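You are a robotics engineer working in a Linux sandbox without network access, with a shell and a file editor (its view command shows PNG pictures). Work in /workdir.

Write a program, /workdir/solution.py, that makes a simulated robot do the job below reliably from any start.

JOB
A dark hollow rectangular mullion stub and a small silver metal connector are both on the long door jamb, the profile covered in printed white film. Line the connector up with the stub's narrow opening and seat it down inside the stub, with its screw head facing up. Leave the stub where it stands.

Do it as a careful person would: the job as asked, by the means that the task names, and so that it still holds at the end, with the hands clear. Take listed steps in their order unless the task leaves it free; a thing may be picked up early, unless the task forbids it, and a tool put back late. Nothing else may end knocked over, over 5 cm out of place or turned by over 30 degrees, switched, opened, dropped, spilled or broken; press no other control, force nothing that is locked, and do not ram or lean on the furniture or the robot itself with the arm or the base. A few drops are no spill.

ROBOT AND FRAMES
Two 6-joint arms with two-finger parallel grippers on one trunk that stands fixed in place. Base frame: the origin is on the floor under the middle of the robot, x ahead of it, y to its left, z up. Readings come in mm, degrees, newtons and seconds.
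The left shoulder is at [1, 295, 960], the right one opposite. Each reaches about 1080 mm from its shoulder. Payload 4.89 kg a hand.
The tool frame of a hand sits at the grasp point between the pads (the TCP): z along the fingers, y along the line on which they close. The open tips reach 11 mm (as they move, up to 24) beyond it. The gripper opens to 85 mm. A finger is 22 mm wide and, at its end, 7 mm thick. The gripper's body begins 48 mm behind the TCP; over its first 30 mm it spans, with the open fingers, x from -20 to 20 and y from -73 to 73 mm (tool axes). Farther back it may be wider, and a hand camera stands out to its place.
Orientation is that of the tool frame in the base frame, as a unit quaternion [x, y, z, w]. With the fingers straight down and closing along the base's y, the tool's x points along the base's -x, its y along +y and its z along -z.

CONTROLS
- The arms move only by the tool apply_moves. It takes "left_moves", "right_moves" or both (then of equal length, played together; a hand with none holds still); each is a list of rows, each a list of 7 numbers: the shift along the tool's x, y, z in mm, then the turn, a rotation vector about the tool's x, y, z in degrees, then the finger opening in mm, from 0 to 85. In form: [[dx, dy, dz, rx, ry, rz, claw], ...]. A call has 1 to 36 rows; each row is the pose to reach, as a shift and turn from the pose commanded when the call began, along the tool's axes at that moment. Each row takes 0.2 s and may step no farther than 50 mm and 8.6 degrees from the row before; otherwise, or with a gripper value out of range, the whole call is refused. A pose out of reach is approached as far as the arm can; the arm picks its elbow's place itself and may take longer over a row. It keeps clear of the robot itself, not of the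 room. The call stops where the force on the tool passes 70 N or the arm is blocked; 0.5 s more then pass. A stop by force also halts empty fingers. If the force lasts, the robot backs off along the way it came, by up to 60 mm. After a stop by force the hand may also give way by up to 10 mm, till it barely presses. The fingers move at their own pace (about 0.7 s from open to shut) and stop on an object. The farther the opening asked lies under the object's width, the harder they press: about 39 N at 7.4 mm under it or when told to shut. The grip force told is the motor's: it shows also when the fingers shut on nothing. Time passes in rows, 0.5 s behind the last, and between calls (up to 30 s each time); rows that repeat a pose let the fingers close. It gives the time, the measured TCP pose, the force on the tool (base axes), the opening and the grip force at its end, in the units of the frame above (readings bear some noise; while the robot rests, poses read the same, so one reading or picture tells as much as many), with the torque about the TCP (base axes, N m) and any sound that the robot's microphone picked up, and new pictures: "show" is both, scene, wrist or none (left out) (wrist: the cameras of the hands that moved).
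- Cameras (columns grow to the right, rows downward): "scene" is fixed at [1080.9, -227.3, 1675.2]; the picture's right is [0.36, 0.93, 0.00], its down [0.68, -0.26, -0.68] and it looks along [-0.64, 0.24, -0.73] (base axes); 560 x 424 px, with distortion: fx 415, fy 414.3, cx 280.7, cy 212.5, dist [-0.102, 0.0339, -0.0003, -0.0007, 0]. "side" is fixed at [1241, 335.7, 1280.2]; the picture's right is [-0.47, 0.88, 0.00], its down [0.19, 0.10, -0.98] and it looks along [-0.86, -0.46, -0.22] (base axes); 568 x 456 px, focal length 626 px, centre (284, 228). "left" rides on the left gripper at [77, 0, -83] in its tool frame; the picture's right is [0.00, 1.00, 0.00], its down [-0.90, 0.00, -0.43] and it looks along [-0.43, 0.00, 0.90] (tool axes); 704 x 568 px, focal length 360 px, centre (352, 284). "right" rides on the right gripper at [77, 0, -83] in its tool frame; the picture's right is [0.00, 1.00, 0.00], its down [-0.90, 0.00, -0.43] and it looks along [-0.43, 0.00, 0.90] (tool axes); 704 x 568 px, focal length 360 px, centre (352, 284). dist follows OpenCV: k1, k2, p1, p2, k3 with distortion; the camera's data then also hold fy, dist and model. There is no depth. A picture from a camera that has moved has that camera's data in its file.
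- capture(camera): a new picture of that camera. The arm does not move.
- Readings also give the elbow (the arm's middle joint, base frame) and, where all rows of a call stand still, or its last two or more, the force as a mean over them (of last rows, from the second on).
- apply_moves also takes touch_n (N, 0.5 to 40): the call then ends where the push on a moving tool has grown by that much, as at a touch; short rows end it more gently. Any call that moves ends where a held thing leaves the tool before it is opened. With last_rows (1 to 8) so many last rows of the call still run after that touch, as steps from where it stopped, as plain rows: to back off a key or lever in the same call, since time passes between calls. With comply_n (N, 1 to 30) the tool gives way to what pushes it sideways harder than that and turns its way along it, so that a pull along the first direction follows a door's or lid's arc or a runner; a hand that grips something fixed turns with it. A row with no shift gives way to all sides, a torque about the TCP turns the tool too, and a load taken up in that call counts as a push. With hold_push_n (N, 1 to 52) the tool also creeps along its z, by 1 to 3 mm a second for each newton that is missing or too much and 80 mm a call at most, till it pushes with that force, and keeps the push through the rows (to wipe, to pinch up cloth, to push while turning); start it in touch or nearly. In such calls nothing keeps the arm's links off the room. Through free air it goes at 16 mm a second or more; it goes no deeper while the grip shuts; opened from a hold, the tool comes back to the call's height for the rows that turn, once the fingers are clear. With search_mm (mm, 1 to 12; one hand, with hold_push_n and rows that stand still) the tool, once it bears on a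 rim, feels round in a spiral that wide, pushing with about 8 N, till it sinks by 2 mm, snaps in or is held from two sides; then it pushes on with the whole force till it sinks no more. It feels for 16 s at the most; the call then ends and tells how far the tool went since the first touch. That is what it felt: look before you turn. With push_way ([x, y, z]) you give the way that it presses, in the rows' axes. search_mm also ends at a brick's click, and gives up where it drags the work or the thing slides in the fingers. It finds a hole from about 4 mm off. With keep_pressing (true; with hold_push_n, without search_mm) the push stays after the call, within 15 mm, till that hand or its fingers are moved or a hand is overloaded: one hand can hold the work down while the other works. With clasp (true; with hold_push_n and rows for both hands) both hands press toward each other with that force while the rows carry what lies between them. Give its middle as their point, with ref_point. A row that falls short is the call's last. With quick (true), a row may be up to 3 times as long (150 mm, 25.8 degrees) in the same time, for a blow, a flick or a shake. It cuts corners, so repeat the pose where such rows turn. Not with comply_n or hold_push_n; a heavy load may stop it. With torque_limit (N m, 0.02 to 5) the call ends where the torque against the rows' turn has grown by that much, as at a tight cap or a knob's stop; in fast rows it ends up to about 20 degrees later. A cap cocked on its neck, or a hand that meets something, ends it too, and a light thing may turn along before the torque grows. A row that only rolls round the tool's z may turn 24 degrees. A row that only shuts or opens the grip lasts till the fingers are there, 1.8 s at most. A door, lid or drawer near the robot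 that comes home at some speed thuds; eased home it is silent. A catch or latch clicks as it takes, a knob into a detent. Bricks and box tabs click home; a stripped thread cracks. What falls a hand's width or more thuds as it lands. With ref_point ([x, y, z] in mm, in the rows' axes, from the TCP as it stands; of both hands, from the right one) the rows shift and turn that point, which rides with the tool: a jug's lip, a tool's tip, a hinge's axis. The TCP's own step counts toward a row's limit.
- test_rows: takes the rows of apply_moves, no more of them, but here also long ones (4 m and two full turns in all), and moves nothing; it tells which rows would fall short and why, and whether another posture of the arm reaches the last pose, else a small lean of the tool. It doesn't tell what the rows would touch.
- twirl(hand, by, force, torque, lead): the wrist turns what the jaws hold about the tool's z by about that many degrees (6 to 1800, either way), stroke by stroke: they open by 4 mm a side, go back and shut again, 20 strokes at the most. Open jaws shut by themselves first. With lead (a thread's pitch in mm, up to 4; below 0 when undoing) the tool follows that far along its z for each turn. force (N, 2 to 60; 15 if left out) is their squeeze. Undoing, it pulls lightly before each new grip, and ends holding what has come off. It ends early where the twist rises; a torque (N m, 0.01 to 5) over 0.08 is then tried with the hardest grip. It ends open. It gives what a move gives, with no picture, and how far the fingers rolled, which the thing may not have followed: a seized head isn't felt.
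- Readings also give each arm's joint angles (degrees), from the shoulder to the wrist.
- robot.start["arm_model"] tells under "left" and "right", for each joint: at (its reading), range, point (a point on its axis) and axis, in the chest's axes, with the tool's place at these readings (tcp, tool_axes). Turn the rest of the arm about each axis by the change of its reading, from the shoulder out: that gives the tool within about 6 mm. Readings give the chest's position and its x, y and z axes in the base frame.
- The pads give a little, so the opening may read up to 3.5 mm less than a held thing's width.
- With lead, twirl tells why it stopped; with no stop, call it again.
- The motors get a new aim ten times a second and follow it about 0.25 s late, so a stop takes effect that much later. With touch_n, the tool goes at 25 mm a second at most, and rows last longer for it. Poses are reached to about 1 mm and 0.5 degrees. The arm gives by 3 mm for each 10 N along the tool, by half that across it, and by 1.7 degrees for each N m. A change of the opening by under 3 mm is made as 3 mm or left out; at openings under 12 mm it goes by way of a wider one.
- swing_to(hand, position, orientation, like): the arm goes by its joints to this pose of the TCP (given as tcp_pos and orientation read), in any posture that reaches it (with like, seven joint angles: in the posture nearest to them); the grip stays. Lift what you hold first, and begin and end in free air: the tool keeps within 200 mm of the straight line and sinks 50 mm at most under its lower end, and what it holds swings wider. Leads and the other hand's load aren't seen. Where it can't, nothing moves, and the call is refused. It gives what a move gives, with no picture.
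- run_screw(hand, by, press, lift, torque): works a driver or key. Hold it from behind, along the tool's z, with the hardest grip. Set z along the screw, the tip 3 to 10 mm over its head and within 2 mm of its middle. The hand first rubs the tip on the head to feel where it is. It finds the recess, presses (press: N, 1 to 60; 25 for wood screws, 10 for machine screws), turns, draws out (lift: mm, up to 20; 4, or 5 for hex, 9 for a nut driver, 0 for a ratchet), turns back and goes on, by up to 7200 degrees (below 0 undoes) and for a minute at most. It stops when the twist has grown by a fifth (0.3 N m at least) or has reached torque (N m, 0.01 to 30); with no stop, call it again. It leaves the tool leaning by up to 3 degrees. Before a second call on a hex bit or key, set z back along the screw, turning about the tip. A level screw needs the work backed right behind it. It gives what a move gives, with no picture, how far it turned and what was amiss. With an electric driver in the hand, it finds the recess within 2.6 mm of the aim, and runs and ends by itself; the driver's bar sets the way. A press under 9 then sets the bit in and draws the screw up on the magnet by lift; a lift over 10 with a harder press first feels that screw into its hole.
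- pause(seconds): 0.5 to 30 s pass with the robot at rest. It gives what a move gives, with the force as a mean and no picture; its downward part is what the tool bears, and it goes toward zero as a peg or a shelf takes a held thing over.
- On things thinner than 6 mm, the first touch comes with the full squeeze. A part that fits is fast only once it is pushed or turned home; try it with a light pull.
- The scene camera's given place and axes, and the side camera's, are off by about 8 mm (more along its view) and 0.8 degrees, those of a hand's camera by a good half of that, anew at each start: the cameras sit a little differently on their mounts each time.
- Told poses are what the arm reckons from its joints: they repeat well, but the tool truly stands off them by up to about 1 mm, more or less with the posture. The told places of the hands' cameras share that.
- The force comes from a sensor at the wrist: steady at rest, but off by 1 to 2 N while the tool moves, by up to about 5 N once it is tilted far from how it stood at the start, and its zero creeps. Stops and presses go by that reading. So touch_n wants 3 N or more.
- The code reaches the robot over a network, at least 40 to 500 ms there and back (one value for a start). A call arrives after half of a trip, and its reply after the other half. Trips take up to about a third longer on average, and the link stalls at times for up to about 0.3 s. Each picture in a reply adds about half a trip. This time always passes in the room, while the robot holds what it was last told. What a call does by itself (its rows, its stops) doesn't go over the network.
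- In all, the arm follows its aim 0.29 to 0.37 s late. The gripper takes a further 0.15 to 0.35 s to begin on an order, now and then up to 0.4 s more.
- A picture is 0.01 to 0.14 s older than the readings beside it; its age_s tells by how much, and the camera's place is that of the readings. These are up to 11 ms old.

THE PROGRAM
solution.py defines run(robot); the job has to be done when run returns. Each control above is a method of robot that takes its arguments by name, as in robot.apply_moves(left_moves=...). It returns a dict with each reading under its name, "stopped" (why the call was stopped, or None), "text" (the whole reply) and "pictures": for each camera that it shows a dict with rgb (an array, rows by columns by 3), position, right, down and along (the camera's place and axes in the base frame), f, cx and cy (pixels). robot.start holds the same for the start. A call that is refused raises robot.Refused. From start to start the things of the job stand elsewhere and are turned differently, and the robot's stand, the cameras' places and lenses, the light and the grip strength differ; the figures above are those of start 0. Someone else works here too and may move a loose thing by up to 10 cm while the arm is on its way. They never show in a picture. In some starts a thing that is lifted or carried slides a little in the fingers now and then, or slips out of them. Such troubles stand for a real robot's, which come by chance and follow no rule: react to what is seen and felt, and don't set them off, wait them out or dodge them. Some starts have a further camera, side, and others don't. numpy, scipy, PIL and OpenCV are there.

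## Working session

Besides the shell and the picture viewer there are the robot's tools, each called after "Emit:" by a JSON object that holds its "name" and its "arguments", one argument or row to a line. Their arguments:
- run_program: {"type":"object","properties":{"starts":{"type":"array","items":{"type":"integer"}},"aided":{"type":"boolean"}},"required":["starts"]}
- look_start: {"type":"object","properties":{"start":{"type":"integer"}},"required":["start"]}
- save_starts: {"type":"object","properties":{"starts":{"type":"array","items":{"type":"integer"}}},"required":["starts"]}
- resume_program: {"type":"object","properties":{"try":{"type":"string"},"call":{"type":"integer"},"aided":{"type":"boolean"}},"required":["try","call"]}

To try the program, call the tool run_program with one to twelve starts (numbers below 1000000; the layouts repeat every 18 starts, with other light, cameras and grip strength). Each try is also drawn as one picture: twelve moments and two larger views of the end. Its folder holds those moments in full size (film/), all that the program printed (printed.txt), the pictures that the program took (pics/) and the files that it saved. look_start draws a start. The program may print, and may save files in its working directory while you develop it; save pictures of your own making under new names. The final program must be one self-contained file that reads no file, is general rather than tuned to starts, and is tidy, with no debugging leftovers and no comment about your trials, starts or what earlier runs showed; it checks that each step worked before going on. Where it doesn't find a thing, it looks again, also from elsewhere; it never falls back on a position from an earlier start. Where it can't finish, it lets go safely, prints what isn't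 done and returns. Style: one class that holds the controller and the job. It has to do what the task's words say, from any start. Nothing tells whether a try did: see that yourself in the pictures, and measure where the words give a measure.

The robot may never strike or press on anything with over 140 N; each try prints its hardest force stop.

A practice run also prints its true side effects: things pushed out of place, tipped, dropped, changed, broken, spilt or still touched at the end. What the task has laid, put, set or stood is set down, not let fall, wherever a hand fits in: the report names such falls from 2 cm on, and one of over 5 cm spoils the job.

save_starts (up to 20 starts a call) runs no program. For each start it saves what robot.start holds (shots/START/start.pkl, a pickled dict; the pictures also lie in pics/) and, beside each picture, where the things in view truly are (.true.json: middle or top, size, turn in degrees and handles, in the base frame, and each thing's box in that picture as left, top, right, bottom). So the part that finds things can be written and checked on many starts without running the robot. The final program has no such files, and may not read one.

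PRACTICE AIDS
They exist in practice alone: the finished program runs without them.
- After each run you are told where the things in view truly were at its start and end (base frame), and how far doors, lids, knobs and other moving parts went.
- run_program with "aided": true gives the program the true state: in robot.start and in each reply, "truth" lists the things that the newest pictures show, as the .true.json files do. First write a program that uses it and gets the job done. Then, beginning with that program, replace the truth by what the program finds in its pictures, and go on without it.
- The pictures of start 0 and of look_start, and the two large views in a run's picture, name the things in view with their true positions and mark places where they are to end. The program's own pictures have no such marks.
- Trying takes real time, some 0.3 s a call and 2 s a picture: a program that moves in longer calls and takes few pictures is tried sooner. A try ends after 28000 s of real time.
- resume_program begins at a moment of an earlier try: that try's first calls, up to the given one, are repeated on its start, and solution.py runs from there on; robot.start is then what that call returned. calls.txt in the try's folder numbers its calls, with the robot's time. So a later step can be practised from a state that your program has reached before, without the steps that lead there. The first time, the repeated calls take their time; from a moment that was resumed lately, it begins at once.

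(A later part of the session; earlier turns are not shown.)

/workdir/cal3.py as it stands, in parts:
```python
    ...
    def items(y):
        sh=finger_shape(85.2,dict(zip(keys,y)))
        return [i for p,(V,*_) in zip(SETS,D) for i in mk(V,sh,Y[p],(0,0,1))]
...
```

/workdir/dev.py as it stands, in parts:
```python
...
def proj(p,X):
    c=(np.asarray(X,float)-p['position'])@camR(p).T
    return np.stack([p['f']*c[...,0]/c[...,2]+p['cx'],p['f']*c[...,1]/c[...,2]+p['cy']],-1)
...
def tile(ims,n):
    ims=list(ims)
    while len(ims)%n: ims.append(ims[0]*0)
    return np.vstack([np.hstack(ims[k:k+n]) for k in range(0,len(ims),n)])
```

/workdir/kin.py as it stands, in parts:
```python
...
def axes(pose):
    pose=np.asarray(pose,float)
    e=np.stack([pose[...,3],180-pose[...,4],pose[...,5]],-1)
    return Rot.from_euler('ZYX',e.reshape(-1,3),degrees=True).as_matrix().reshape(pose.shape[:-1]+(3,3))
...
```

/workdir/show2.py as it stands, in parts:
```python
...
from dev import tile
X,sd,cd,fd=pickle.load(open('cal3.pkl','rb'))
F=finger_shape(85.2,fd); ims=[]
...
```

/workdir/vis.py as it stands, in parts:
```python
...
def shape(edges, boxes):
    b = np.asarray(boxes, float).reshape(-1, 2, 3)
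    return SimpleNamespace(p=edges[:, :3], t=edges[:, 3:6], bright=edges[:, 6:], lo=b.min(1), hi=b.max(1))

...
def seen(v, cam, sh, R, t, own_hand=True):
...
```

View /workdir/v/a.png

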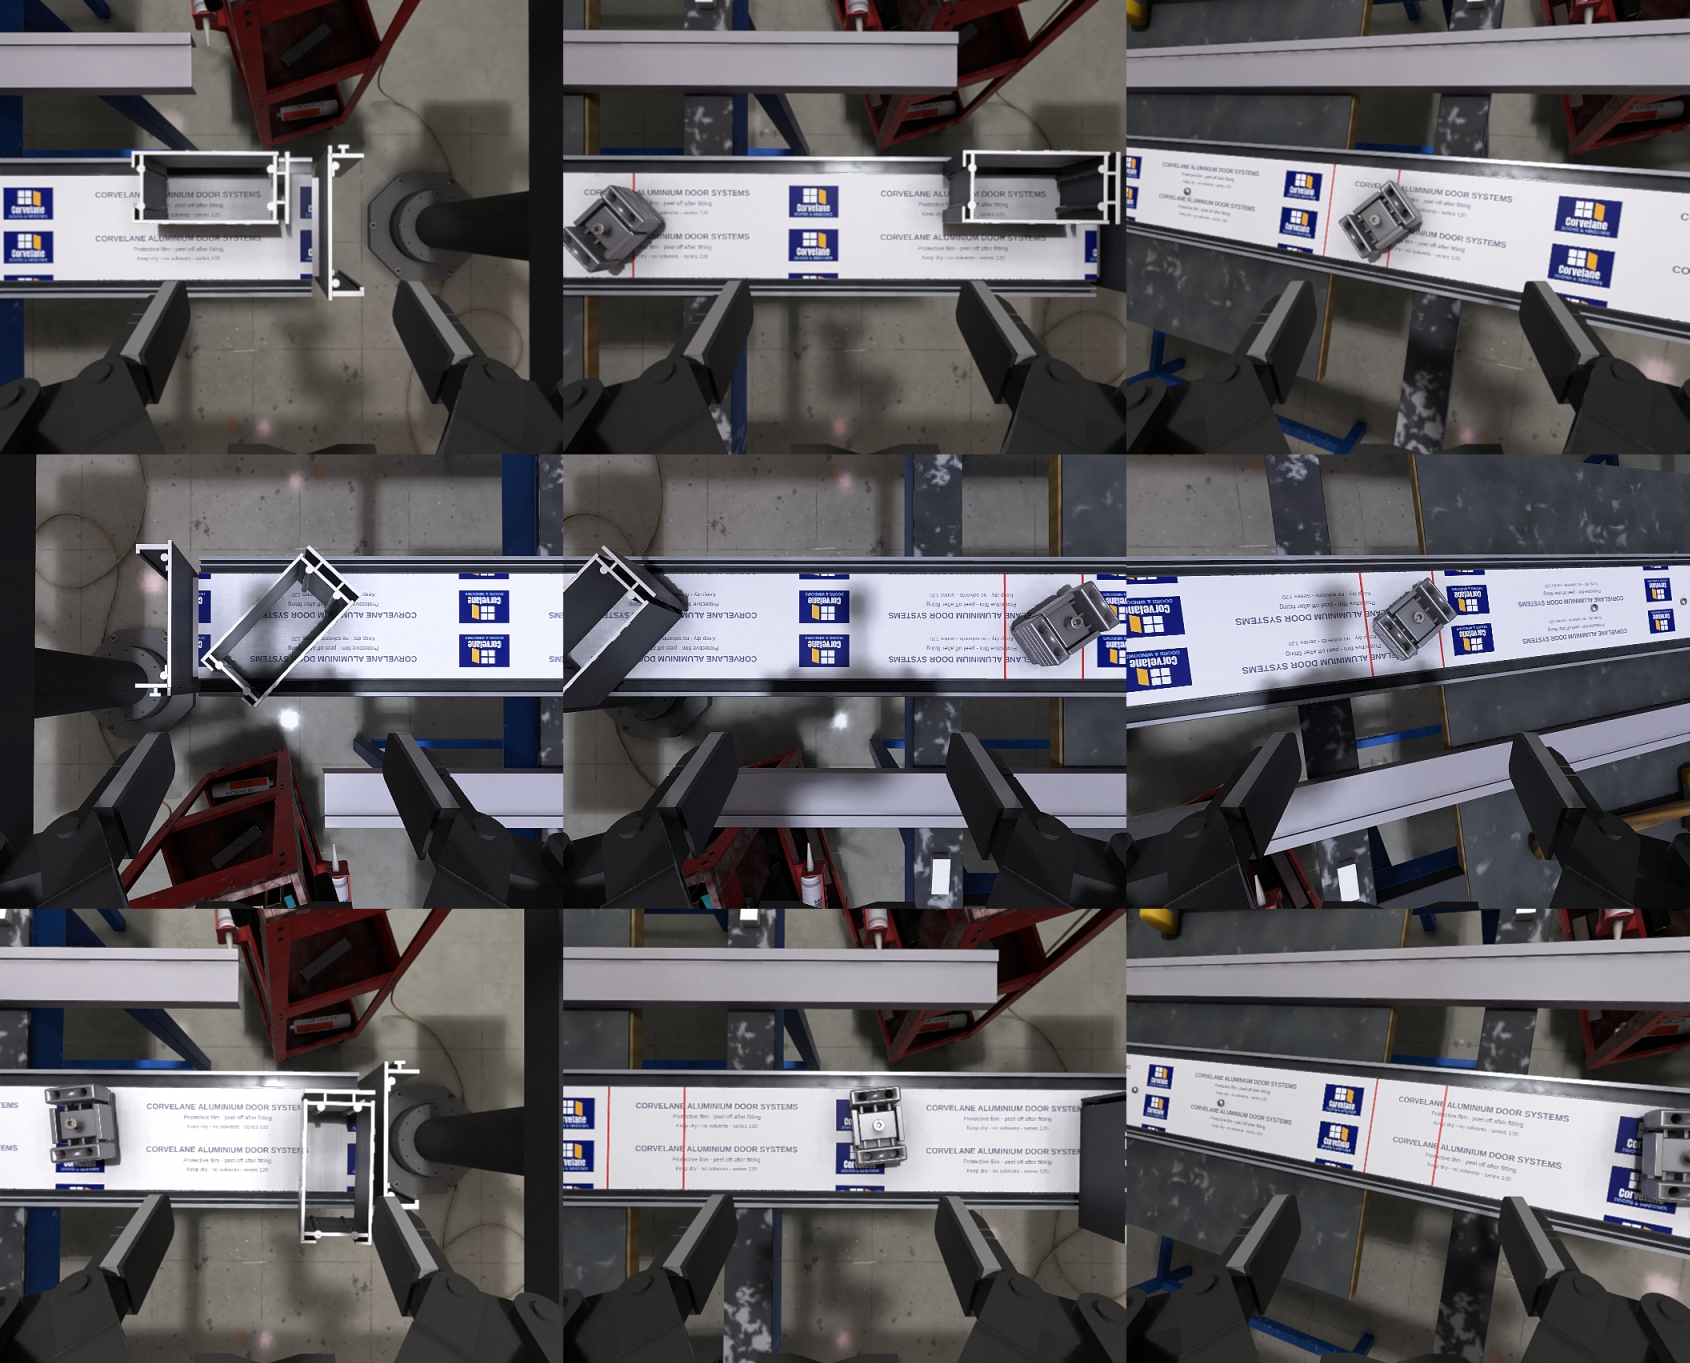

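```bash
cd /workdir; cat > see.py <<'E'
from itertools import product
from types import SimpleNamespace

import cv2
import numpy as np
from numpy.linalg import inv, norm
from scipy.spatial.transform import Rotation


def frame(x=0, y=0, z=0, yaw=0, pitch=0, roll=0):
    """Rigid transform: a shift (mm), then turns about z, y and x (degrees)."""
    (cz, cy, cx), (sz, sy, sx) = np.cos(np.radians([yaw, pitch, roll])), np.sin(np.radians([yaw, pitch, roll]))
    return np.array([[cz * cy, cz * sy * sx - sz * cx, cz * sy * cx + sz * sx, x],
                     [sz * cy, sz * sy * sx + cz * cx, sz * sy * cx - cz * sx, y],
                     [-sy, cy * sx, cy * cx, z],
                     [0, 0, 0, 1]])


def coords(pose):
    """The six numbers that frame() turns into this transform."""
    return np.r_[pose[:3, 3], np.degrees([np.arctan2(pose[1, 0], pose[0, 0]), -np.arcsin(np.clip(pose[2, 0], -1, 1)),
                                          np.arctan2(pose[2, 1], pose[2, 2])])]


def moved(pose, points):
    return points @ pose[:3, :3].T + pose[:3, 3]


def lattice(*ranges):
    return np.array(list(product(*ranges)), float)


def span(half, step):
    return np.arange(-int(half / step), int(half / step) + 1) * step


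def line(a, b, count, bright=(0, 0, 0)):
    """Samples of a straight edge: place, direction, and the brighter side where that is known."""
    a, b = np.array(a, float), np.array(b, float)
    places = a + (np.arange(count)[:, None] + 0.5) / count * (b - a)
    return np.hstack([places, np.tile([*(b - a) / norm(b - a), *bright], (count, 1))])


def arc(centre, radius, start, end, count, bright=0):
    angles = np.radians(start + (end - start) * (np.arange(count) + 0.5) / count)
    out = np.stack([np.cos(angles), np.sin(angles), 0 * angles], 1)
    return np.hstack([centre + radius * out, np.cross([0, 0, 1], out), bright * out])


def mirrored(rows, axes):
    rows = np.array(rows, float)
    for axis in axes:
        rows = np.vstack([rows, rows * np.where(np.arange(rows.shape[1]) % 3 == axis, -1, 1)])
    return rows


def solids(rows, axes):
    """Boxes as (lowest corner, highest corner), mirrored in the given axes."""
    return np.sort(mirrored(np.reshape(rows, (-1, 6)), axes).reshape(-1, 2, 3), axis=1)


def model(edges, boxes, axes):
    edges = mirrored(np.vstack(edges), axes)
    return SimpleNamespace(points=edges[:, :3], along=edges[:, 3:6], bright=edges[:, 6:], boxes=solids(boxes, axes))


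def stub_model():
    top = 45

    def lengthwise(y, a, b, count, bright, z=top):
        return line((a, y, z), (b, y, z), count, (0, bright, 0))

    def crosswise(x, a, b, count, bright, z=top):
        return line((x, a, z), (x, b, z), count, (bright, 0, 0))

    edges = [lengthwise(26.9, -54.3, 54.3, 26, -1), lengthwise(24.2, -45.8, 50.7, 24, 1),
             lengthwise(26.9, -54.3, 54.3, 10, 1, 0), lengthwise(24.2, -45.8, 50.7, 10, -1, 0),
             lengthwise(9.7, 54, 58.5, 1, 1), lengthwise(12.1, 54, 58.5, 1, -1),
             crosswise(-54.3, 15, 27, 3, 1), crosswise(-52.1, 15, 24, 2, -1), crosswise(62.8, 0, 27, 7, -1),
             crosswise(62.8, 0, 27, 3, 1, 0), crosswise(-45.8, 0, 10, 1, 1, 0), crosswise(50.7, 0, 10, 1, -1, 0),
             arc((-47.4, 13.9, top), 3.05, -55, 55, 2, -1), arc((49.4, 13.9, top), 3.05, 80, 280, 4, -1)]
    for x, bright, gap in ((-48.5, 1, 18), (-45.8, -1, 18), (50.7, 1, 18), (53.5, -1, 13), (59.6, 1, 13)):
        edges += [crosswise(x, 0, 9.5, 3, bright), crosswise(x, gap, 24, 2 if gap > 15 else 3, bright)]
    walls = [[-54.3, 24.2, 0, 54.3, 26.9, top], [-48.5, -1, 0, -45.8, 26.9, top], [50.7, -1, 0, 53.5, 26.9, top],
             [59.6, -1, 0, 62.8, 26.9, top], [-54.3, 15, 0, -52.1, 26.9, top]]
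    return model(edges, walls, [1])


def connector_model():
    top, cheek, wedge, foot = 29.5, 25.4, 21.4, 1.6
    edges = [line((29.6, 0, top), (29.6, 19, top), 6), line((20.4, 0, top), (20.4, 19, top), 6),
             line((21, 19.4, top), (29, 19.4, top), 3), arc((24.3, 11, top), 3.6, 0, 360, 6, 1),
             arc((0, 0, 31.3), 4.4, 0, 90, 3),
             line((0, 16.4, cheek), (14, 16.4, cheek), 4), line((0, 20.5, cheek), (14, 20.5, cheek), 4),
             line((14.5, 17, cheek), (14.5, 20.5, cheek), 1),
             line((11.1, 0, wedge), (11.1, 14, wedge), 4), line((0, 15, wedge), (10.5, 15, wedge), 3),
             line((30.7, 0, foot), (30.7, 19, foot), 5), line((21, 20.5, foot), (29, 20.5, foot), 2),
             line((30.2, 20, 2), (30.2, 20, 28), 5), line((18.3, 20, 2), (18.3, 20, 28), 3)]
    blocks = [[18.6, -1, 0, 29.9, 19.7, top], [-1, 16.4, 6, 14.5, 20.5, cheek], [-1, -1, 6, 11.1, 15, wedge]]
    return model(edges, blocks, [0, 1])


def tip_depth(opening):
    """How far the finger tips reach beyond the TCP."""
    return np.sqrt(57.5 ** 2 - (opening / 2 - 5.5) ** 2) - 33


def finger_model(opening):
    y, z = opening / 2, tip_depth(opening)
    edges = [line((11, y + 1.44, z - 35), (11, y + 1.44, z - 6), 10, (0, 1, 0)),
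             line((11, y + 6.6, z - 35), (11, y + 6.6, z - 18), 6, (0, -1, 0)),
             line((11, y + 6.6, z - 13), (11, y + 6.6, z - 5), 3),
             line((-11, y + 0.1, z - 35), (-11, y + 0.1, z - 6), 10),
             line((-6, y + 0.1, z + 0.34), (6, y + 0.1, z + 0.34), 5),
             line((11, y + 2, z - 37.4), (11, y + 6, z - 37.4), 4, (0, 0, 1)),
             line((10, y + 1.5, z - 1.8), (10, y + 6, z - 1.8), 4)]
    return model(edges, [], [1])


def hand_boxes(opening):
    y, z = opening / 2, tip_depth(opening)
    return solids([[-12, y - 1, z - 38, 12, y + 8, z + 1], [-10, y, z - 40, 10, y + 16, z - 6],
                   [-20, y - 6, z - 70, 20, y + 33, z - 38], [-36, -1, -140, 36, 60, -62]], [1])


STUB, CONNECTOR = stub_model(), connector_model()


def make_view(picture):
    """A picture with its edge directions and its camera's pose."""
    image = cv2.GaussianBlur(np.sqrt(picture["rgb"].astype(np.float32) + 8), (0, 0), 0.8)
    gx, gy = (cv2.Sobel(image, -1, *order, scale=1 / 8) for order in ((1, 0), (0, 1)))
    xx, yy, xy = (gx * gx).mean(2), (gy * gy).mean(2), (gx * gy).mean(2)
    directions = np.dstack([xx - yy, 2 * xy]) / (xx + yy + 0.2 ** 2)[..., None]
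    u, _, vt = np.linalg.svd(np.array([picture[axis] for axis in ("right", "down", "along")], float).T)
    camera = frame(*picture["position"])
    camera[:3, :3] = u @ vt
    return SimpleNamespace(image=image, directions=cv2.GaussianBlur(directions, (0, 0), 1.8), camera=camera,
                           focus=picture["f"], centre=np.array([picture["cx"], picture["cy"]], float))


def pixels(view, points):
    """Where points, given in the camera's frame, lie in the picture."""
    return view.focus * points[..., :2] / np.maximum(points[..., 2:], 1) + view.centre


def hidden(eye, points, boxes):
    rays = (points - eye)[:, None]
    rays = np.where(np.abs(rays) < 1e-6, 1e-6, rays)
    a, b = (boxes[:, 0] + 0.4 - eye) / rays, (boxes[:, 1] - 0.4 - eye) / rays
    enter, leave = np.minimum(a, b).max(2), np.maximum(a, b).min(2)
    return ((enter < leave) & (enter < 1) & (leave > 0)).any(1)


def outline(view, shape, pose, screens=()):
    """The model's edge samples that face the camera and lie behind none of the screens (boxes, pose)."""
    local = inv(view.camera) @ pose
    points = moved(local, shape.points)
    at = pixels(view, points)
    along = pixels(view, points + shape.along @ local[:3, :3].T) - at
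    length = norm(along, axis=1)
    keep = length > 0.25 * view.focus / norm(points, axis=1)
    for boxes, place in ((shape.boxes, pose), *screens):
        into = inv(place) @ view.camera
        keep &= ~hidden(into[:3, 3], moved(into, points), boxes)
    along /= np.maximum(length, 1e-9)[:, None]
    across = along[:, ::-1] * [-1, 1]
    sign = np.sign(((pixels(view, points + shape.bright @ local[:3, :3].T) - at) * across).sum(1))
    inside = (at > 4).all(1) & (at < np.array(view.image.shape[1::-1]) - 5).all(1)
    return SimpleNamespace(points=points, at=at, along=along, across=across, sign=sign, facing=keep, seen=keep & inside)


def scan(view, shape, poses, shifts, count, screens=()):
    """The likeliest few of all these poses under all these shifts (base axes), by edge direction."""
    offsets = (shifts @ view.camera[:3, :3]).astype(np.float32)
    found = []
    for pose in poses:
        edge = outline(view, shape, pose, screens)
        if edge.facing.sum() < 20:
            continue
        x, y, z = (offsets[:, k, None] + edge.points[edge.facing, k].astype(np.float32) for k in range(3))
        scale = np.float32(view.focus) / np.maximum(z, 1)
        cx, cy = view.centre.astype(np.float32)
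        field = cv2.remap(view.directions, x * scale + cx, y * scale + cy, cv2.INTER_LINEAR)
        nx, ny = edge.across[edge.facing].T
        wanted = np.stack([nx * nx - ny * ny, 2 * nx * ny], 1).astype(np.float32)
        scores = field.reshape(len(shifts), -1) @ wanted.ravel() / len(wanted)
        found.append((scores.max(), frame(*shifts[scores.argmax()]) @ pose))
    return sorted(found, key=lambda hit: -hit[0])[:count]


def match(view, edge, reach):
    """For each seen edge sample: the offset (pixels) to the best real edge nearby, and how well that fits."""
    at, along, across, sign = (a[edge.seen] for a in (edge.at, edge.along, edge.across, edge.sign))
    half = int(np.ceil(2.5 * reach)) + 1
    steps = np.arange(-half - 1, half + 1) + 0.5
    grid = (at[:, None, None] + steps[:, None] * across[:, None, None]
            + np.array([-1.5, 0, 1.5])[:, None, None] * along[:, None, None]).reshape(len(at), -1, 2)
    patch = cv2.remap(view.image, grid.astype(np.float32), None, cv2.INTER_LINEAR, borderMode=cv2.BORDER_REPLICATE)
    patch = patch.reshape(len(at), 3, len(steps), 3)
    rise = np.diff(patch.mean(1), axis=1)
    skew = (patch[:, 2] - patch[:, 0]) / 3
    power, skew = (rise ** 2).mean(2), (((skew[:, 1:] + skew[:, :-1]) / 2) ** 2).mean(2)
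    good = np.clip((power - 3 * skew) / (power + 0.15 ** 2), 0, 1) * (sign[:, None] * rise.sum(2) >= 0)
    before, here, after = (np.sqrt(power[:, k:k + 2 * half - 1]) for k in range(3))
    peak = (here >= before) & (here > after)
    offset = np.arange(1 - half, half) + peak * 0.5 * (before - after) / np.minimum(before - 2 * here + after, -1e-9)
    score = peak * good[:, 1:-1] * np.exp(-0.5 * (offset / reach) ** 2)
    best = np.arange(len(at)), score.argmax(1)
    return offset[best], score[best]


def refine(view, shape, pose, spread, screens=(), reaches=(3, 2, 1.5, 1, 1)):
    """Pull the model onto the picture's edges; spread is how far each of its six coordinates may be off."""
    spread, change = np.asarray(spread, float), np.zeros(6)
    local = inv(view.camera) @ pose
    for reach in reaches:
        edge = outline(view, shape, pose @ frame(*change), screens)
        if edge.seen.sum() < 20:
            return SimpleNamespace(pose=pose, quality=0.0, share=0.0)
        offset, score = match(view, edge, reach)
        nudged = [pixels(view, moved(local @ frame(*(change + nudge)), shape.points[edge.seen]))
                  for nudge in 0.01 * np.eye(6)]
        slopes = ((np.array(nudged) - edge.at[edge.seen]) * edge.across[edge.seen]).sum(2).T / 0.01
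        step = np.zeros(6)
        for _ in range(4):
            weight = score / (reach ** 2 + 2 * (slopes @ step - offset) ** 2)
            step = np.linalg.solve(slopes.T @ (slopes * weight[:, None]) + np.diag(spread ** -2),
                                   slopes.T @ (weight * offset) - change / spread ** 2)
        change += step
    return SimpleNamespace(pose=pose @ frame(*change), quality=score.mean(),
                           share=edge.seen.sum() / outline(view, shape, pose).facing.sum())
E
cat > dv.py <<'E'
import pickle,glob,time
from see import *
from dev import tile
SETS=sorted(glob.glob('runs/00[78]_start*/log.pkl'))
def mkview(h,rec):
    v=make_view(rec['pictures'][h]); v.rgb=rec['pictures'][h]['rgb']; v.hand=h
    v.tool=frame(*rec[h+'_tcp_pos']); v.tool[:3,:3]=Rotation.from_quat(rec[h+'_orientation']).as_matrix(); v.opening=rec[h+'_gripper_width']
    return v
def load(path):
    L=pickle.load(open(path,'rb')); th={}
    for l in L:
        for t in l[2].get('truth',[]): th[t['name']]=t
    V=[]
    for tag,h,rec in L[1:]:
        v=mkview(h,rec); v.tag=tag; V.append(v)
    b=th['short mullion stub bore']; c=th['mullion connector']
    return V,frame(*b['top'],b['yaw']),frame(*c['centre'][:2],975,c['yaw']),th,L[0][2]
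def draw(v,shape,pose,screens=(),im=None,k=2):
    if im is None: im=cv2.resize(v.rgb[:,:,::-1].copy(),None,fx=k,fy=k,interpolation=cv2.INTER_CUBIC)
    e=outline(v,shape,pose,screens)
    if e.seen.any():
        off,sc=match(v,e,1.)
        for a,b,s in zip(e.at[e.seen],e.along[e.seen],sc):
            p0,p1=((a+.5-b*1.5)*k-.5)*16,((a+.5+b*1.5)*k-.5)*16
            cv2.line(im,tuple(map(int,p0)),tuple(map(int,p1)),(0,int(255*s),int(255*(1-s))),1,cv2.LINE_AA,4)
    return im
np.set_printoptions(suppress=True,linewidth=200,precision=2)
E
cat > t1.py <<'E'
from dv import *
for p in SETS[:6]:
    V,S,C,th,st=load(p)
    h=V[0].hand
    v=mkview(h,st); print(p,coords(inv(v.tool)@v.camera))
    for v in V[:5]: print('   ',coords(inv(v.tool)@v.camera),v.opening)
E
python t1.py
```

```text
runs/007_start1/log.pkl [ 77.4   -0.1  -82.7   89.97  -0.05 -25.4 ]
    [ 77.18   0.44 -82.85  89.92  -0.02 -25.51] 85.2
    [ 76.93   0.3  -82.91  89.93   0.06 -25.41] 85.2
    [ 77.     0.28 -82.58  89.87   0.07 -25.5 ] 85.2
    [ 76.69   0.24 -82.73  89.86  -0.13 -25.49] 85.2
    [ 76.72   0.37 -82.64  89.93   0.02 -25.56] 85.2
runs/007_start11/log.pkl [ 76.9    0.25 -82.9   89.93   0.05 -25.51]
    [ 76.28  -0.18 -83.29  89.92   0.13 -25.24] 85.1
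    [ 77.02  -0.14 -82.88  89.86   0.02 -25.33] 85.1
    [ 76.86  -0.35 -83.02  89.89   0.05 -25.3 ] 85.1
    [ 76.78  -0.56 -82.38  89.97  -0.1  -25.48] 85.1
    [ 76.77  -0.39 -83.33  90.11   0.01 -25.34] 85.1
runs/007_start12/log.pkl [ 77.27   0.51 -82.64  90.04  -0.11 -25.53]
    [ 77.34   0.66 -83.06  90.06  -0.11 -25.44] 85.1
    [ 76.35   0.3  -83.09  89.98  -0.15 -25.48] 85.1
    [ 76.95   0.08 -82.64  89.96  -0.09 -25.48] 85.1
    [ 76.46   0.94 -83.18  90.15   0.07 -25.4 ] 85.1
    [ 77.17   0.16 -82.66  90.11  -0.03 -25.57] 85.1
runs/007_start2/log.pkl [ 76.93  -0.4  -83.15  90.03  -0.07 -25.47]
    [ 76.53  -0.12 -82.72  90.05  -0.01 -25.56] 85.1
    [ 76.62   0.42 -82.73  90.04   0.01 -25.66] 85.1
    [ 76.57  -0.02 -82.78  89.96   0.01 -25.49] 85.1
    [ 77.31   0.23 -83.03  89.99  -0.01 -25.5 ] 85.1
    [ 76.81   0.03 -82.8   89.98   0.04 -25.55] 85.1
runs/007_start5/log.pkl [ 77.    -0.3  -82.8   90.05  -0.11 -25.54]
    [ 77.06   0.59 -82.63  90.1   -0.18 -25.42] 85.3
    [ 76.96  -0.13 -82.4   89.96  -0.13 -25.42] 85.3
    [ 76.94   0.83 -82.26  90.07  -0.13 -25.45] 85.3
    [ 77.01   0.63 -82.59  90.09   0.02 -25.35] 85.3
    [ 76.86   0.95 -83.1   90.04   0.05 -25.37] 85.3
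runs/007_start9/log.pkl [ 77.3   -0.3  -82.4   89.89  -0.   -25.46]
    [ 76.83   0.23 -82.63  89.94  -0.09 -25.45] 85.1
    [ 76.38   0.2  -82.51  89.9   -0.   -25.4 ] 85.1
    [ 76.85   0.66 -83.01  89.95  -0.09 -25.47] 85.1
    [ 77.02   1.09 -82.84  89.96  -0.05 -25.52] 85.1
    [ 76.72   0.   -82.81  89.89   0.07 -25.56] 85.1
```

```bash
cd /workdir; cat > t2.py <<'E'
from dv import *
MOUNT=frame(77,0,-83,90,0,-25.5)
X,_,_,_=pickle.load(open('cal3.pkl','rb'))
out={}
for p in SETS:
    V,S,C,th,st=load(p)
    res=[]
    t0=time.process_time()
    for v in V[:7]:
        tool=v.camera@inv(MOUNT); F=finger_model(v.opening)
        sh=lattice(span(13,1.3),span(13,1.3),span(24,2))@v.camera[:3,:3].T
        (sc,P),=scan(v,F,[tool],sh,1)
        f=refine(v,F,P,[3,3,3,.3,.3,.3])
        m=inv(f.pose)@v.camera
        res.append([sc,f.quality,*coords(inv(MOUNT)@m)])
    res=np.array(res); out[p]=res
    print(p[5:17],'sc',res[:,0].min().round(2),'q',res[:,1].min().round(2),np.median(res[:,2:],0),res[:,2:].std(0),X[p][:6],round((time.process_time()-t0)/7,2))
E
python t2.py
```

```text
007_start1/l sc 0.54 q 0.76 [-4.11 -0.12 -0.55 -0.03 -0.01 -0.05] [0.06 0.07 0.02 0.02 0.04 0.04] [-4.97 -0.5  -0.48  0.25 -0.27 -0.08] 0.03
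007_start11/ sc 0.46 q 0.84 [ 1.57  1.79  2.49 -0.06 -0.1   0.08] [0.04 0.05 0.01 0.02 0.01 0.04] [ 2.21  2.01  2.57 -0.19  0.4  -0.07] 0.02
007_start12/ sc 0.55 q 0.85 [ 3.67 -2.61 -3.85 -0.36  0.01  0.14] [0.1  0.09 0.03 0.04 0.04 0.06] [ 3.2  -2.48 -4.18 -0.2  -0.21  0.3 ] 0.03
007_start2/l sc 0.36 q 0.81 [-0.93  5.95  0.37 -0.21 -0.03  0.09] [0.07 0.05 0.03 0.03 0.03 0.04] [-1.48  5.58  0.41  0.01 -0.15  0.35] 0.03
007_start5/l sc 0.57 q 0.73 [ 0.78  2.81 -5.44  0.03  0.18  0.11] [0.09 0.09 0.07 0.05 0.05 0.05] [ 0.03  3.13 -4.86 -0.38 -0.49 -0.36] 0.03
007_start9/l sc 0.54 q 0.76 [ 3.85 -0.47 -4.01  0.22  0.18 -0.11] [0.09 0.11 0.05 0.04 0.04 0.08] [ 3.38 -1.   -4.01  0.47 -0.3  -0.42] 0.02
008_start0/l sc 0.5 q 0.82 [-1.7  -2.3  -3.46 -0.16  0.14  0.04] [0.09 0.1  0.01 0.04 0.03 0.06] [-2.56 -2.84 -3.22  0.18 -0.48  0.22] 0.03
008_start10/ sc 0.5 q 0.84 [ 3.88 -1.28  1.73  0.11  0.14 -0.15] [0.05 0.02 0.02 0.03 0.01 0.02] [ 3.36 -2.02  2.01  0.5  -0.31 -0.07] 0.03
008_start13/ sc 0.46 q 0.81 [-0.13  3.15 -3.99 -0.33 -0.03  0.01] [0.11 0.06 0.02 0.03 0.05 0.04] [-0.49  2.87 -4.06  0.07 -0.13  0.37] 0.02
008_start14/ sc 0.38 q 0.77 [-2.5  -0.75  0.62  0.05  0.17 -0.16] [0.09 0.06 0.05 0.03 0.03 0.05] [-2.48 -2.36  0.6   0.91 -0.27 -0.05] 0.02
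008_start15/ sc 0.5 q 0.79 [-2.24  0.02  4.69  0.27  0.16  0.15] [0.16 0.13 0.05 0.05 0.07 0.1 ] [-2.66 -0.42  4.45 -0.03 -0.36 -0.18] 0.03
008_start16/ sc 0.54 q 0.81 [-0.35  5.7  -0.96 -0.14  0.1  -0.04] [0.11 0.06 0.04 0.05 0.04 0.05] [-1.34  5.33 -1.19  0.21 -0.54  0.36] 0.03
008_start17/ sc 0.39 q 0.79 [ 1.97  2.2  -1.84  0.32  0.19 -0.07] [0.07 0.05 0.09 0.02 0.03 0.04] [ 2.6   0.83 -1.73  0.57 -0.06 -0.84] 0.02
008_start22/ sc 0.49 q 0.82 [-3.86  0.33  8.56 -0.04  0.02  0.09] [0.08 0.07 0.04 0.04 0.03 0.06] [-4.22 -0.42  8.67  0.09 -0.17 -0.02] 0.03
008_start3/l sc 0.45 q 0.78 [-2.89  0.5  -8.4   0.03  0.03 -0.01] [0.05 0.04 0.03 0.03 0.01 0.03] [-4.55  0.09 -8.61  0.2  -0.58  0.33] 0.02
008_start6/l sc 0.46 q 0.79 [-6.22 -3.06 -1.95  0.09 -0.16 -0.08] [0.06 0.07 0.02 0.02 0.03 0.05] [-5.89 -3.4  -2.04  0.27  0.31 -0.07] 0.03
008_start7/l sc 0.5 q 0.78 [  1.37   0.15 -10.78   0.09   0.13   0.02] [0.12 0.08 0.03 0.05 0.05 0.06] [  0.67   0.09 -13.62  -0.01  -0.29  -0.28] 0.03
008_start8/l sc 0.44 q 0.78 [-4.42  2.48 -1.57  0.36  0.1   0.01] [0.15 0.1  0.05 0.07 0.06 0.08] [-3.99  1.9  -1.72  0.15 -0.09 -0.62] 0.03
```

```bash
cd /workdir; cat >> dv.py <<'E'
MOUNT=frame(77,0,-83,90,0,-25.5)
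def calib(V):
    ms=[]
    for v in V:
        v.tool=v.camera@inv(MOUNT); F=finger_model(v.opening)
        sh=lattice(span(13,1.3),span(13,1.3),span(24,2))@v.camera[:3,:3].T
        (sc,P),=scan(v,F,[v.tool],sh,1)
        f=refine(v,F,P,[3,3,3,.3,.3,.3])
        ms.append(coords(inv(f.pose)@v.camera))
    m=frame(*np.median(ms,0))
    for v in V: v.camera=v.tool@m; v.screens=[(hand_boxes(v.opening),v.tool)]
    return m
def err(P,T,sym=180):
    d=coords(inv(T)@P); d[3]=(d[3]+sym/2)%sym-sym/2
    return d
E
cat > t3.py <<'E'
from dv import *
def search(v,shape,sym,yc,z=975):
    hits=[]
    for x in np.arange(450,1150,90):
        c=moved(inv(v.camera),np.array([x,yc,z])); q=pixels(v,c)
        if not(-60<q[0]<764 and -60<q[1]<630): continue
        hits+=scan(v,shape,[frame(x,yc,z,a) for a in range(0,sym,6)],lattice(span(46,2.5),span(60,2.5),[0]),8,())
    hits.sort(key=lambda h:-h[0])
    out=[]
    for sc,P in hits[:12]:
        f=refine(v,shape,P,[4,4,4,4,.7,.7],v.screens); f.sc=sc; out.append(f)
    return sorted(out,key=lambda f:-f.quality)
for p in SETS:
    V,S,C,th,st=load(p); V=V[:3]; calib(V)
    yc=th['door jamb profile']['centre'][1]
    for name,shape,T,sym in (('stub',STUB,S,360),('conn',CONNECTOR,C,180)):
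        s=''
        for v in V:
            t0=time.process_time()
            o=search(v,shape,sym,yc)
            good=[f for f in o if norm(err(f.pose,T,sym)[:2])<6 and abs(err(f.pose,T,sym)[3])<5]
            bad=[f for f in o if not any(f is g for g in good)]
            s+=' | '+('%.2f/%.2f/%.1f %s'%(good[0].quality,good[0].sc,good[0].share,err(good[0].pose,T,sym)[:4].round(1)) if good else '-')+(' bad %.2f/%.2f/%.1f'%(bad[0].quality,bad[0].sc,bad[0].share) if bad else '')
        print(p[9:17],name,s,round(time.process_time()-t0,1))
E
python t3.py
```

```text
start1/l stub  | 0.81/0.40/1.0 [-0.3  1.   1.7 -0.4] bad 0.59/0.53/1.0 | 0.82/0.70/1.0 [-2.3  0.7  2.1 -0.2] bad 0.57/0.55/1.0 | - bad 0.31/0.23/1.0 1.4
start1/l conn  | - bad 0.37/0.30/1.0 | 0.64/0.40/0.9 [-1.8  0.9  1.7  0.9] bad 0.38/0.28/1.0 | 0.72/0.49/1.0 [-1.8  0.2  3.3  0.2] bad 0.46/0.28/1.0 0.7
start11/ stub  | 0.80/0.32/1.0 [-1.6 -0.6  0.5 -0.2] bad 0.59/0.44/1.0 | 0.85/0.24/0.7 [-0.9  0.1 -1.8 -0.3] bad 0.76/0.30/0.5 | - bad 0.33/0.22/1.0 1.4
start11/ conn  | - bad 0.40/0.22/1.0 | 0.63/0.41/1.0 [ 2.6 -0.8  2.1  0.3] bad 0.37/0.20/1.0 | 0.77/0.40/1.0 [ 0.7 -0.   0.8  0.3] bad 0.47/0.32/1.0 0.7
start12/ stub  | 0.88/0.59/1.0 [-0.2 -0.6  0.2 -0.2] bad 0.62/0.34/1.0 | - bad 0.38/0.26/0.7 | - bad 0.31/0.23/1.0 2.2
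start12/ conn  | 0.68/0.43/1.0 [ 1.1 -4.   3.   0.2] bad 0.39/0.21/1.0 | 0.80/0.50/1.0 [ 0.9 -0.6  0.2  0.1] bad 0.40/0.21/1.0 | 0.71/0.22/0.5 [0.9 0.6 0.5 0.1] bad 0.35/0.25/1.0 1.0
start2/l stub  | 0.84/0.31/1.0 [-0.6  0.1  0.7 -0.4] bad 0.60/0.47/1.0 | 0.84/0.32/0.4 [-1.9 -0.6  0.2 -0.5] bad 0.62/0.26/0.4 | - bad 0.33/0.23/1.0 1.6
start2/l conn  | - bad 0.31/0.22/1.0 | 0.78/0.42/1.0 [ 0.9  1.   2.2 -0.5] bad 0.38/0.23/1.0 | 0.77/0.39/1.0 [ 0.  -0.   0.2 -0. ] bad 0.37/0.24/1.0 0.7
start5/l stub  | 0.72/0.47/1.0 [-1.3  0.2  0.2 -0.3] bad 0.53/0.43/1.0 | 0.74/0.54/0.8 [-1.  -0.1 -2.1 -0.2] bad 0.52/0.36/0.8 | - bad 0.32/0.29/1.0 1.4
start5/l conn  | - bad 0.33/0.32/1.0 | 0.61/0.43/1.0 [0.4 3.3 4.8 0.6] bad 0.40/0.28/1.0 | 0.71/0.42/1.0 [0.5 0.8 2.9 0.4] bad 0.38/0.27/1.0 0.7
start9/l stub  | 0.68/0.44/1.0 [-0.5 -0.8 -0.4  0.6] bad 0.50/0.40/1.0 | 0.63/0.54/1.0 [ 0.2 -0.5  0.7  0.7] bad 0.44/0.46/1.0 | - bad 0.31/0.25/1.0 1.6
start9/l conn  | - bad 0.21/0.18/1.0 | 0.67/0.50/1.0 [-1.  -1.6  2.9 -0.1] bad 0.40/0.24/0.6 | 0.70/0.50/1.0 [ 0.7 -0.8  1.7  0.1] bad 0.42/0.31/1.0 0.8
start0/l stub  | 0.78/0.61/1.0 [-1.2  0.6  1.2 -0.5] bad 0.58/0.48/1.0 | 0.87/0.29/0.7 [-1.1 -0.2  1.5 -0.4] bad 0.63/0.28/0.8 | - bad 0.33/0.28/1.0 2.2
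start0/l conn  | 0.66/0.22/0.4 [-1.2  4.   1.9 -0.9] bad 0.34/0.25/1.0 | 0.68/0.41/1.0 [-0.5  0.8  0.7 -0. ] bad 0.39/0.23/1.0 | 0.80/0.51/1.0 [-0.1  0.2  1.4 -0.2] bad 0.35/0.28/1.0 1.0
start10/ stub  | 0.72/0.45/1.0 [-1.5 -0.8  1.4  0.3] bad 0.52/0.37/1.0 | 0.84/0.45/0.8 [-2.9 -0.1  1.5  0.3] bad 0.62/0.29/0.9 | - bad 0.36/0.28/0.9 1.7
start10/ conn  | 0.77/0.48/1.0 [-2.2 -0.3  2.6  0.3] bad 0.31/0.21/0.9 | 0.78/0.38/1.0 [-0.1  0.5  1.1  0.3] bad 0.41/0.26/0.8 | - bad 0.38/0.20/0.3 0.8Traceback (most recent call last):
  File "/workdir/t3.py", line 15, in <module>
    yc=th['door jamb profile']['centre'][1]
       ~~^^^^^^^^^^^^^^^^^^^^^
KeyError: 'door jamb profile'
```

```bash
cd /workdir; cat > t4.py <<'E'
import pickle,numpy as np
for k in range(18):
    s=pickle.load(open(f'shots/{k}/start.pkl','rb'))
    if k==0:
        print({a:(b if a not in('pictures','text') else '..') for a,b in s.items()})
    print(k,[ (a,s[a]) for a in s if 'chest' in a], list(s['pictures']))
E
python t4.py; ls runs/005_start12; cat runs/005_start12/printed.txt | head -40
```

```text
{'stopped': None, 'text': '..', 'time_s': 0.0, 'left_tcp_pos': [367.4, 124.8, 1278.2], 'left_orientation': [0.0, 1.0, 0.0, 0.0], 'left_wrist_force': [0.0, 0.0, 0.0], 'left_ft_torque': [0.0, 0.0, 0.0], 'left_gripper_width': 85.2, 'left_grasp_force': 0.2, 'left_joint angles': [25.5, -8.3, 0.0, 77.4, 69.1, 90.0, 25.5], 'left_elbow': [1.0, 440.1, 1381.1], 'right_tcp_pos': [444.8, -163.8, 1249.1], 'right_orientation': [0.0, 1.0, 0.0, 0.0], 'right_wrist_force': [0.0, 0.0, 0.0], 'right_ft_torque': [0.0, 0.0, 0.0], 'right_gripper_width': 85.2, 'right_grasp_force': 0.1, 'right_joint angles': [16.8, -4.6, 0.0, 78.6, 74.0, 90.0, 16.9], 'right_elbow': [24.9, -423.0, 1384.1], 'chest position': [-0.0, 0.0, 960.0], 'chest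 axes': [[1.0, -0.0002, 0.0], [0.0002, 1.0, 0.0], [0.0, 0.0, 1.0]], 'pictures': '..', 'arm_model': {'left': {'at': [25.51, -8.33, 0.0, 77.44, 69.09, 89.99, 25.5], 'range': [[-170.0, 170.0], [-95.0, 112.0], [0.0, 0.0], [2.0, 164.0], [-66.0, 273.0], [-170.0, 170.0], [-175.0, 175.0]], 'point': [[60.0, 420.0, 0.0], [0.6, 295.5, 0.0], [0.6, 295.5, 0.0], [1.4, 440.2, 420.5], [331.9, 282.5, 560.3], [277.2, 167.9, 560.3], [367.4, 124.8, 460.3]], 'axis': [[0.0, 0.0, -1.0], [0.4307, 0.9025, 0.0], [0.0, 0.0, 0.0], [0.4307, 0.9025, 0.0], [-0.4307, -0.9025, 0.0], [0.9025, -0.4307, -0.0003], [0.0003, 0.0, 1.0]], 'slides': [False, False, False, False, False, False, False], 'tcp': [367.4, 124.8, 318.2], 'tool_axes': [[-1.0, 0.0001, 0.0003], [0.0001, 1.0, 0.0], [-0.0003, 0.0, -1.0]]}, 'right': {'at': [16.82, -4.6, 0.0, 78.64, 74.01, 89.98, 16.86], 'range': [[-170.0, 170.0], [-95.0, 112.0], [0.0, 0.0], [2.0, 164.0], [-66.0, 273.0], [-170.0, 170.0], [-175.0, 175.0]], 'point': [[60.0, -420.0, 0.0], [20.1, -287.9, 0.0], [20.1, -287.9, 0.0], [25.3, -423.2, 423.6], [386.1, -314.1, 531.4], [349.3, -192.6, 531.4], [445.0, -163.6, 431.4]], 'axis': [[0.0, 0.0, 1.0], [-0.2893, 0.9572, 0.0], [0.0, 0.0, 0.0], [-0.2893, 0.9572, 0.0], [0.2893, -0.9572, 0.0], [-0.9572, -0.2893, 0.0005], [-0.0005, 0.0002, -1.0]], 'slides': [False, False, False, False, False, False, False], 'tcp': [444.9, -163.6, 289.3], 'tool_axes': [[-1.0, 0.0006, 0.0005], [0.0006, 1.0, 0.0002], [-0.0005, 0.0002, -1.0]]}}}
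0 [('chest position', [-0.0, 0.0, 960.0]), ('chest axes', [[1.0, -0.0002, 0.0], [0.0002, 1.0, 0.0], [0.0, 0.0, 1.0]])] ['scene', 'right', 'left', 'side']
1 [('chest position', [0.0, -0.0, 959.9]), ('chest axes', [[1.0, -0.0002, 0.0], [0.0002, 1.0, 0.0], [0.0, 0.0, 1.0]])] ['scene', 'right', 'left', 'side']
2 [('chest position', [-0.1, 0.0, 960.1]), ('chest axes', [[1.0, 0.0, 0.0], [0.0, 1.0, 0.0], [0.0, 0.0, 1.0]])] ['scene', 'right', 'left', 'side']
3 [('chest position', [-0.1, -0.0, 960.1]), ('chest axes', [[1.0, -0.0002, 0.0], [0.0002, 1.0, 0.0], [0.0, 0.0, 1.0]])] ['scene', 'right', 'left', 'side']
4 [('chest position', [0.1, 0.0, 960.0]), ('chest axes', [[1.0, -0.0002, 0.0], [0.0002, 1.0, 0.0], [0.0, 0.0, 1.0]])] ['scene', 'right', 'left', 'side']
5 [('chest position', [0.3, 0.1, 960.1]), ('chest axes', [[1.0, -0.0002, 0.0], [0.0002, 1.0, 0.0], [0.0, 0.0, 1.0]])] ['scene', 'right', 'left', 'side']
6 [('chest position', [0.0, -0.0, 960.1]), ('chest axes', [[1.0, -0.0002, 0.0], [0.0002, 1.0, 0.0], [0.0, 0.0, 1.0]])] ['scene', 'right', 'left', 'side']
7 [('chest position', [0.1, -0.2, 960.0]), ('chest axes', [[1.0, -0.0002, 0.0], [0.0002, 1.0, 0.0], [0.0, 0.0, 1.0]])] ['scene', 'right', 'left', 'side']
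8 [('chest position', [-0.0, 0.0, 959.9]), ('chest axes', [[1.0, -0.0002, 0.0], [0.0002, 1.0, 0.0], [0.0, 0.0, 1.0]])] ['scene', 'right', 'left', 'side']
9 [('chest position', [-0.1, 0.0, 960.0]), ('chest axes', [[1.0, -0.0002, 0.0], [0.0002, 1.0, 0.0], [0.0, 0.0, 1.0]])] ['scene', 'right', 'left', 'side']
10 [('chest position', [0.1, 0.0, 960.1]), ('chest axes', [[1.0, -0.0002, 0.0], [0.0002, 1.0, 0.0], [0.0, 0.0, 1.0]])] ['scene', 'right', 'left', 'side']
11 [('chest position', [-0.0, 0.1, 960.1]), ('chest axes', [[1.0, -0.0002, 0.0], [0.0002, 1.0, 0.0], [0.0, 0.0, 1.0]])] ['scene', 'right', 'left', 'side']
12 [('chest position', [0.1, -0.1, 960.0]), ('chest axes', [[1.0, -0.0002, 0.0], [0.0002, 1.0, 0.0], [0.0, 0.0, 1.0]])] ['scene', 'right', 'left', 'side']
13 [('chest position', [0.1, -0.2, 959.9]), ('chest axes', [[1.0, -0.0002, 0.0], [0.0002, 1.0, 0.0], [0.0, 0.0, 1.0]])] ['scene', 'right', 'left', 'side']
14 [('chest position', [0.1, -0.0, 960.1]), ('chest axes', [[1.0, 0.0, 0.0], [0.0, 1.0, 0.0], [0.0, 0.0, 1.0]])] ['scene', 'right', 'left', 'side']
15 [('chest position', [0.1, -0.1, 960.0]), ('chest axes', [[1.0, 0.0, 0.0], [0.0, 1.0, 0.0], [0.0, 0.0, 1.0]])] ['scene', 'right', 'left', 'side']
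16 [('chest position', [0.1, -0.1, 960.0]), ('chest axes', [[1.0, 0.0, 0.0], [0.0, 1.0, 0.0], [0.0, 0.0, 1.0]])] ['scene', 'right', 'left', 'side']
17 [('chest position', [0.2, -0.0, 959.8]), ('chest axes', [[1.0, 0.0, 0.0], [0.0, 1.0, 0.0], [0.0, 0.0, 1.0]])] ['scene', 'right', 'left', 'side']
calls.txt
film
film.png
log.pkl
pics
printed.txt
solution.py
down 7.6 [759.1, -11.7, 1000.6] None F [-0.4, -0.3, -0.2] [0.04, -0.05, 0.03] w 78.3 0.0
    [([759.0, -12.0, 990.0], -84.0, 0), ([544.0, 19.0, 997.0], -91.0, 0)]
grip 0 10.4 [759.1, -11.6, 1000.8] None F [-0.4, -0.3, -0.4] [0.05, -0.03, 0.02] w 61.9 44.4
    [([759.0, -12.0, 990.0], -84.0, 0), ([544.0, 19.0, 997.0], -91.0, 0)]
up 12.2 [759.2, -12.1, 1019.7] None F [-0.3, -0.1, -1.3] [0.02, -0.03, 0.02] w 61.9 44.1
    [([759.0, -12.0, 1009.0], -84.0, 0), ([544.0, 19.0, 997.0], -91.0, 0)]
up 14.0 [758.8, -12.3, 1065.1] None F [-0.5, -0.3, -0.7] [0.04, -0.07, 0.01] w 61.9 44.3
    [([759.0, -12.0, 1054.0], -84.0, 0), ([544.0, 19.0, 997.0], -91.0, 0)]
over 16.4 [558.2, 20.4, 1064.6] stopped in row 7 (right hand): the held thing left the tool; the commanded pose is now the measured one F [-0.3, -0.5, -0.1] [0.08, -0.03, 0.0] w 10.6 0.0
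    [([637.0, 8.0, 990.0], -88.0, 0), ([544.0, 19.0, 997.0], -91.0, 0)]
in 22.3 [544.5, 22.9, 999.0] stopped in row 24 (right hand): the force on the tool changed by as much as was asked; the commanded pose now lies on the row's line, as far along as the tool got F [-0.2, -0.2, 0.9] [0.0, -0.05, 0.04] w 0.0 35.1
    [([637.0, 8.0, 990.0], -88.0, 0), ([544.0, 19.0, 997.0], -91.0, 0)]
grip 65 24.9 [544.5, 22.9, 999.3] None F [-0.2, 0.0, 0.1] [-0.01, -0.04, 0.0] w 65.4 0.0
    [([637.0, 8.0, 990.0], -88.0, 0), ([544.0, 19.0, 997.0], -91.0, 0)]
grip 68 26.4 [544.5, 22.9, 999.2] None F [-0.2, -0.3, 0.3] [0.04, -0.02, 0.01] w 66.1 0.1
    [([637.0, 8.0, 990.0], -88.0, 0), ([544.0, 19.0, 997.0], -91.0, 0)]
grip 71 32.8 [544.5, 22.9, 999.2] None F [-0.1, 0.1, 0.1] [-0.02, 0.0, 0.02] w 66.1 0.0
    [([637.0, 8.0, 990.0], -88.0, 0), ([544.0, 19.0, 997.0], -91.0, 0)]
grip 74 39.2 [544.5, 22.9, 999.2] None F [-0.3, 0.2, -0.1] [-0.04, -0.07, 0.01] w 66.5 0.2
    [([637.0, 8.0, 990.0], -88.0, 0), ([544.0, 19.0, 997.0], -91.0, 0)]
out 43.4 [544.2, 22.7, 1074.1] None F [-0.6, -0.3, -1.6] [0.08, -0.09, 0.03] w 66.5 0.1
    [([637.0, 8.0, 990.0], -88.0, 0), ([544.0, 19.0, 1072.0], -92.0, 0)]
```

```bash
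cd /workdir; cat > t5.py <<'E'
from dv import *
ims=[]
for p in ['runs/005_start4','runs/005_start10']:
    L=pickle.load(open(p+'/log.pkl','rb'))
    print([l[0] for l in L])
    ims+=[l[2]['pictures'][l[1]]['rgb'][:,:,::-1] for l in L][:6]
cv2.imwrite('v/a.png',cv2.resize(tile(ims,3),None,fx=.75,fy=.75,interpolation=cv2.INTER_AREA))
E
python t5.py
```

```text
['hover', 'down', 'grip', 'up', 'up', 'over', 'in', 'open', 'open', 'open', 'open', 'out']
['hover', 'down', 'grip', 'up', 'up', 'over', 'in', 'open', 'open', 'open', 'open', 'out']
```

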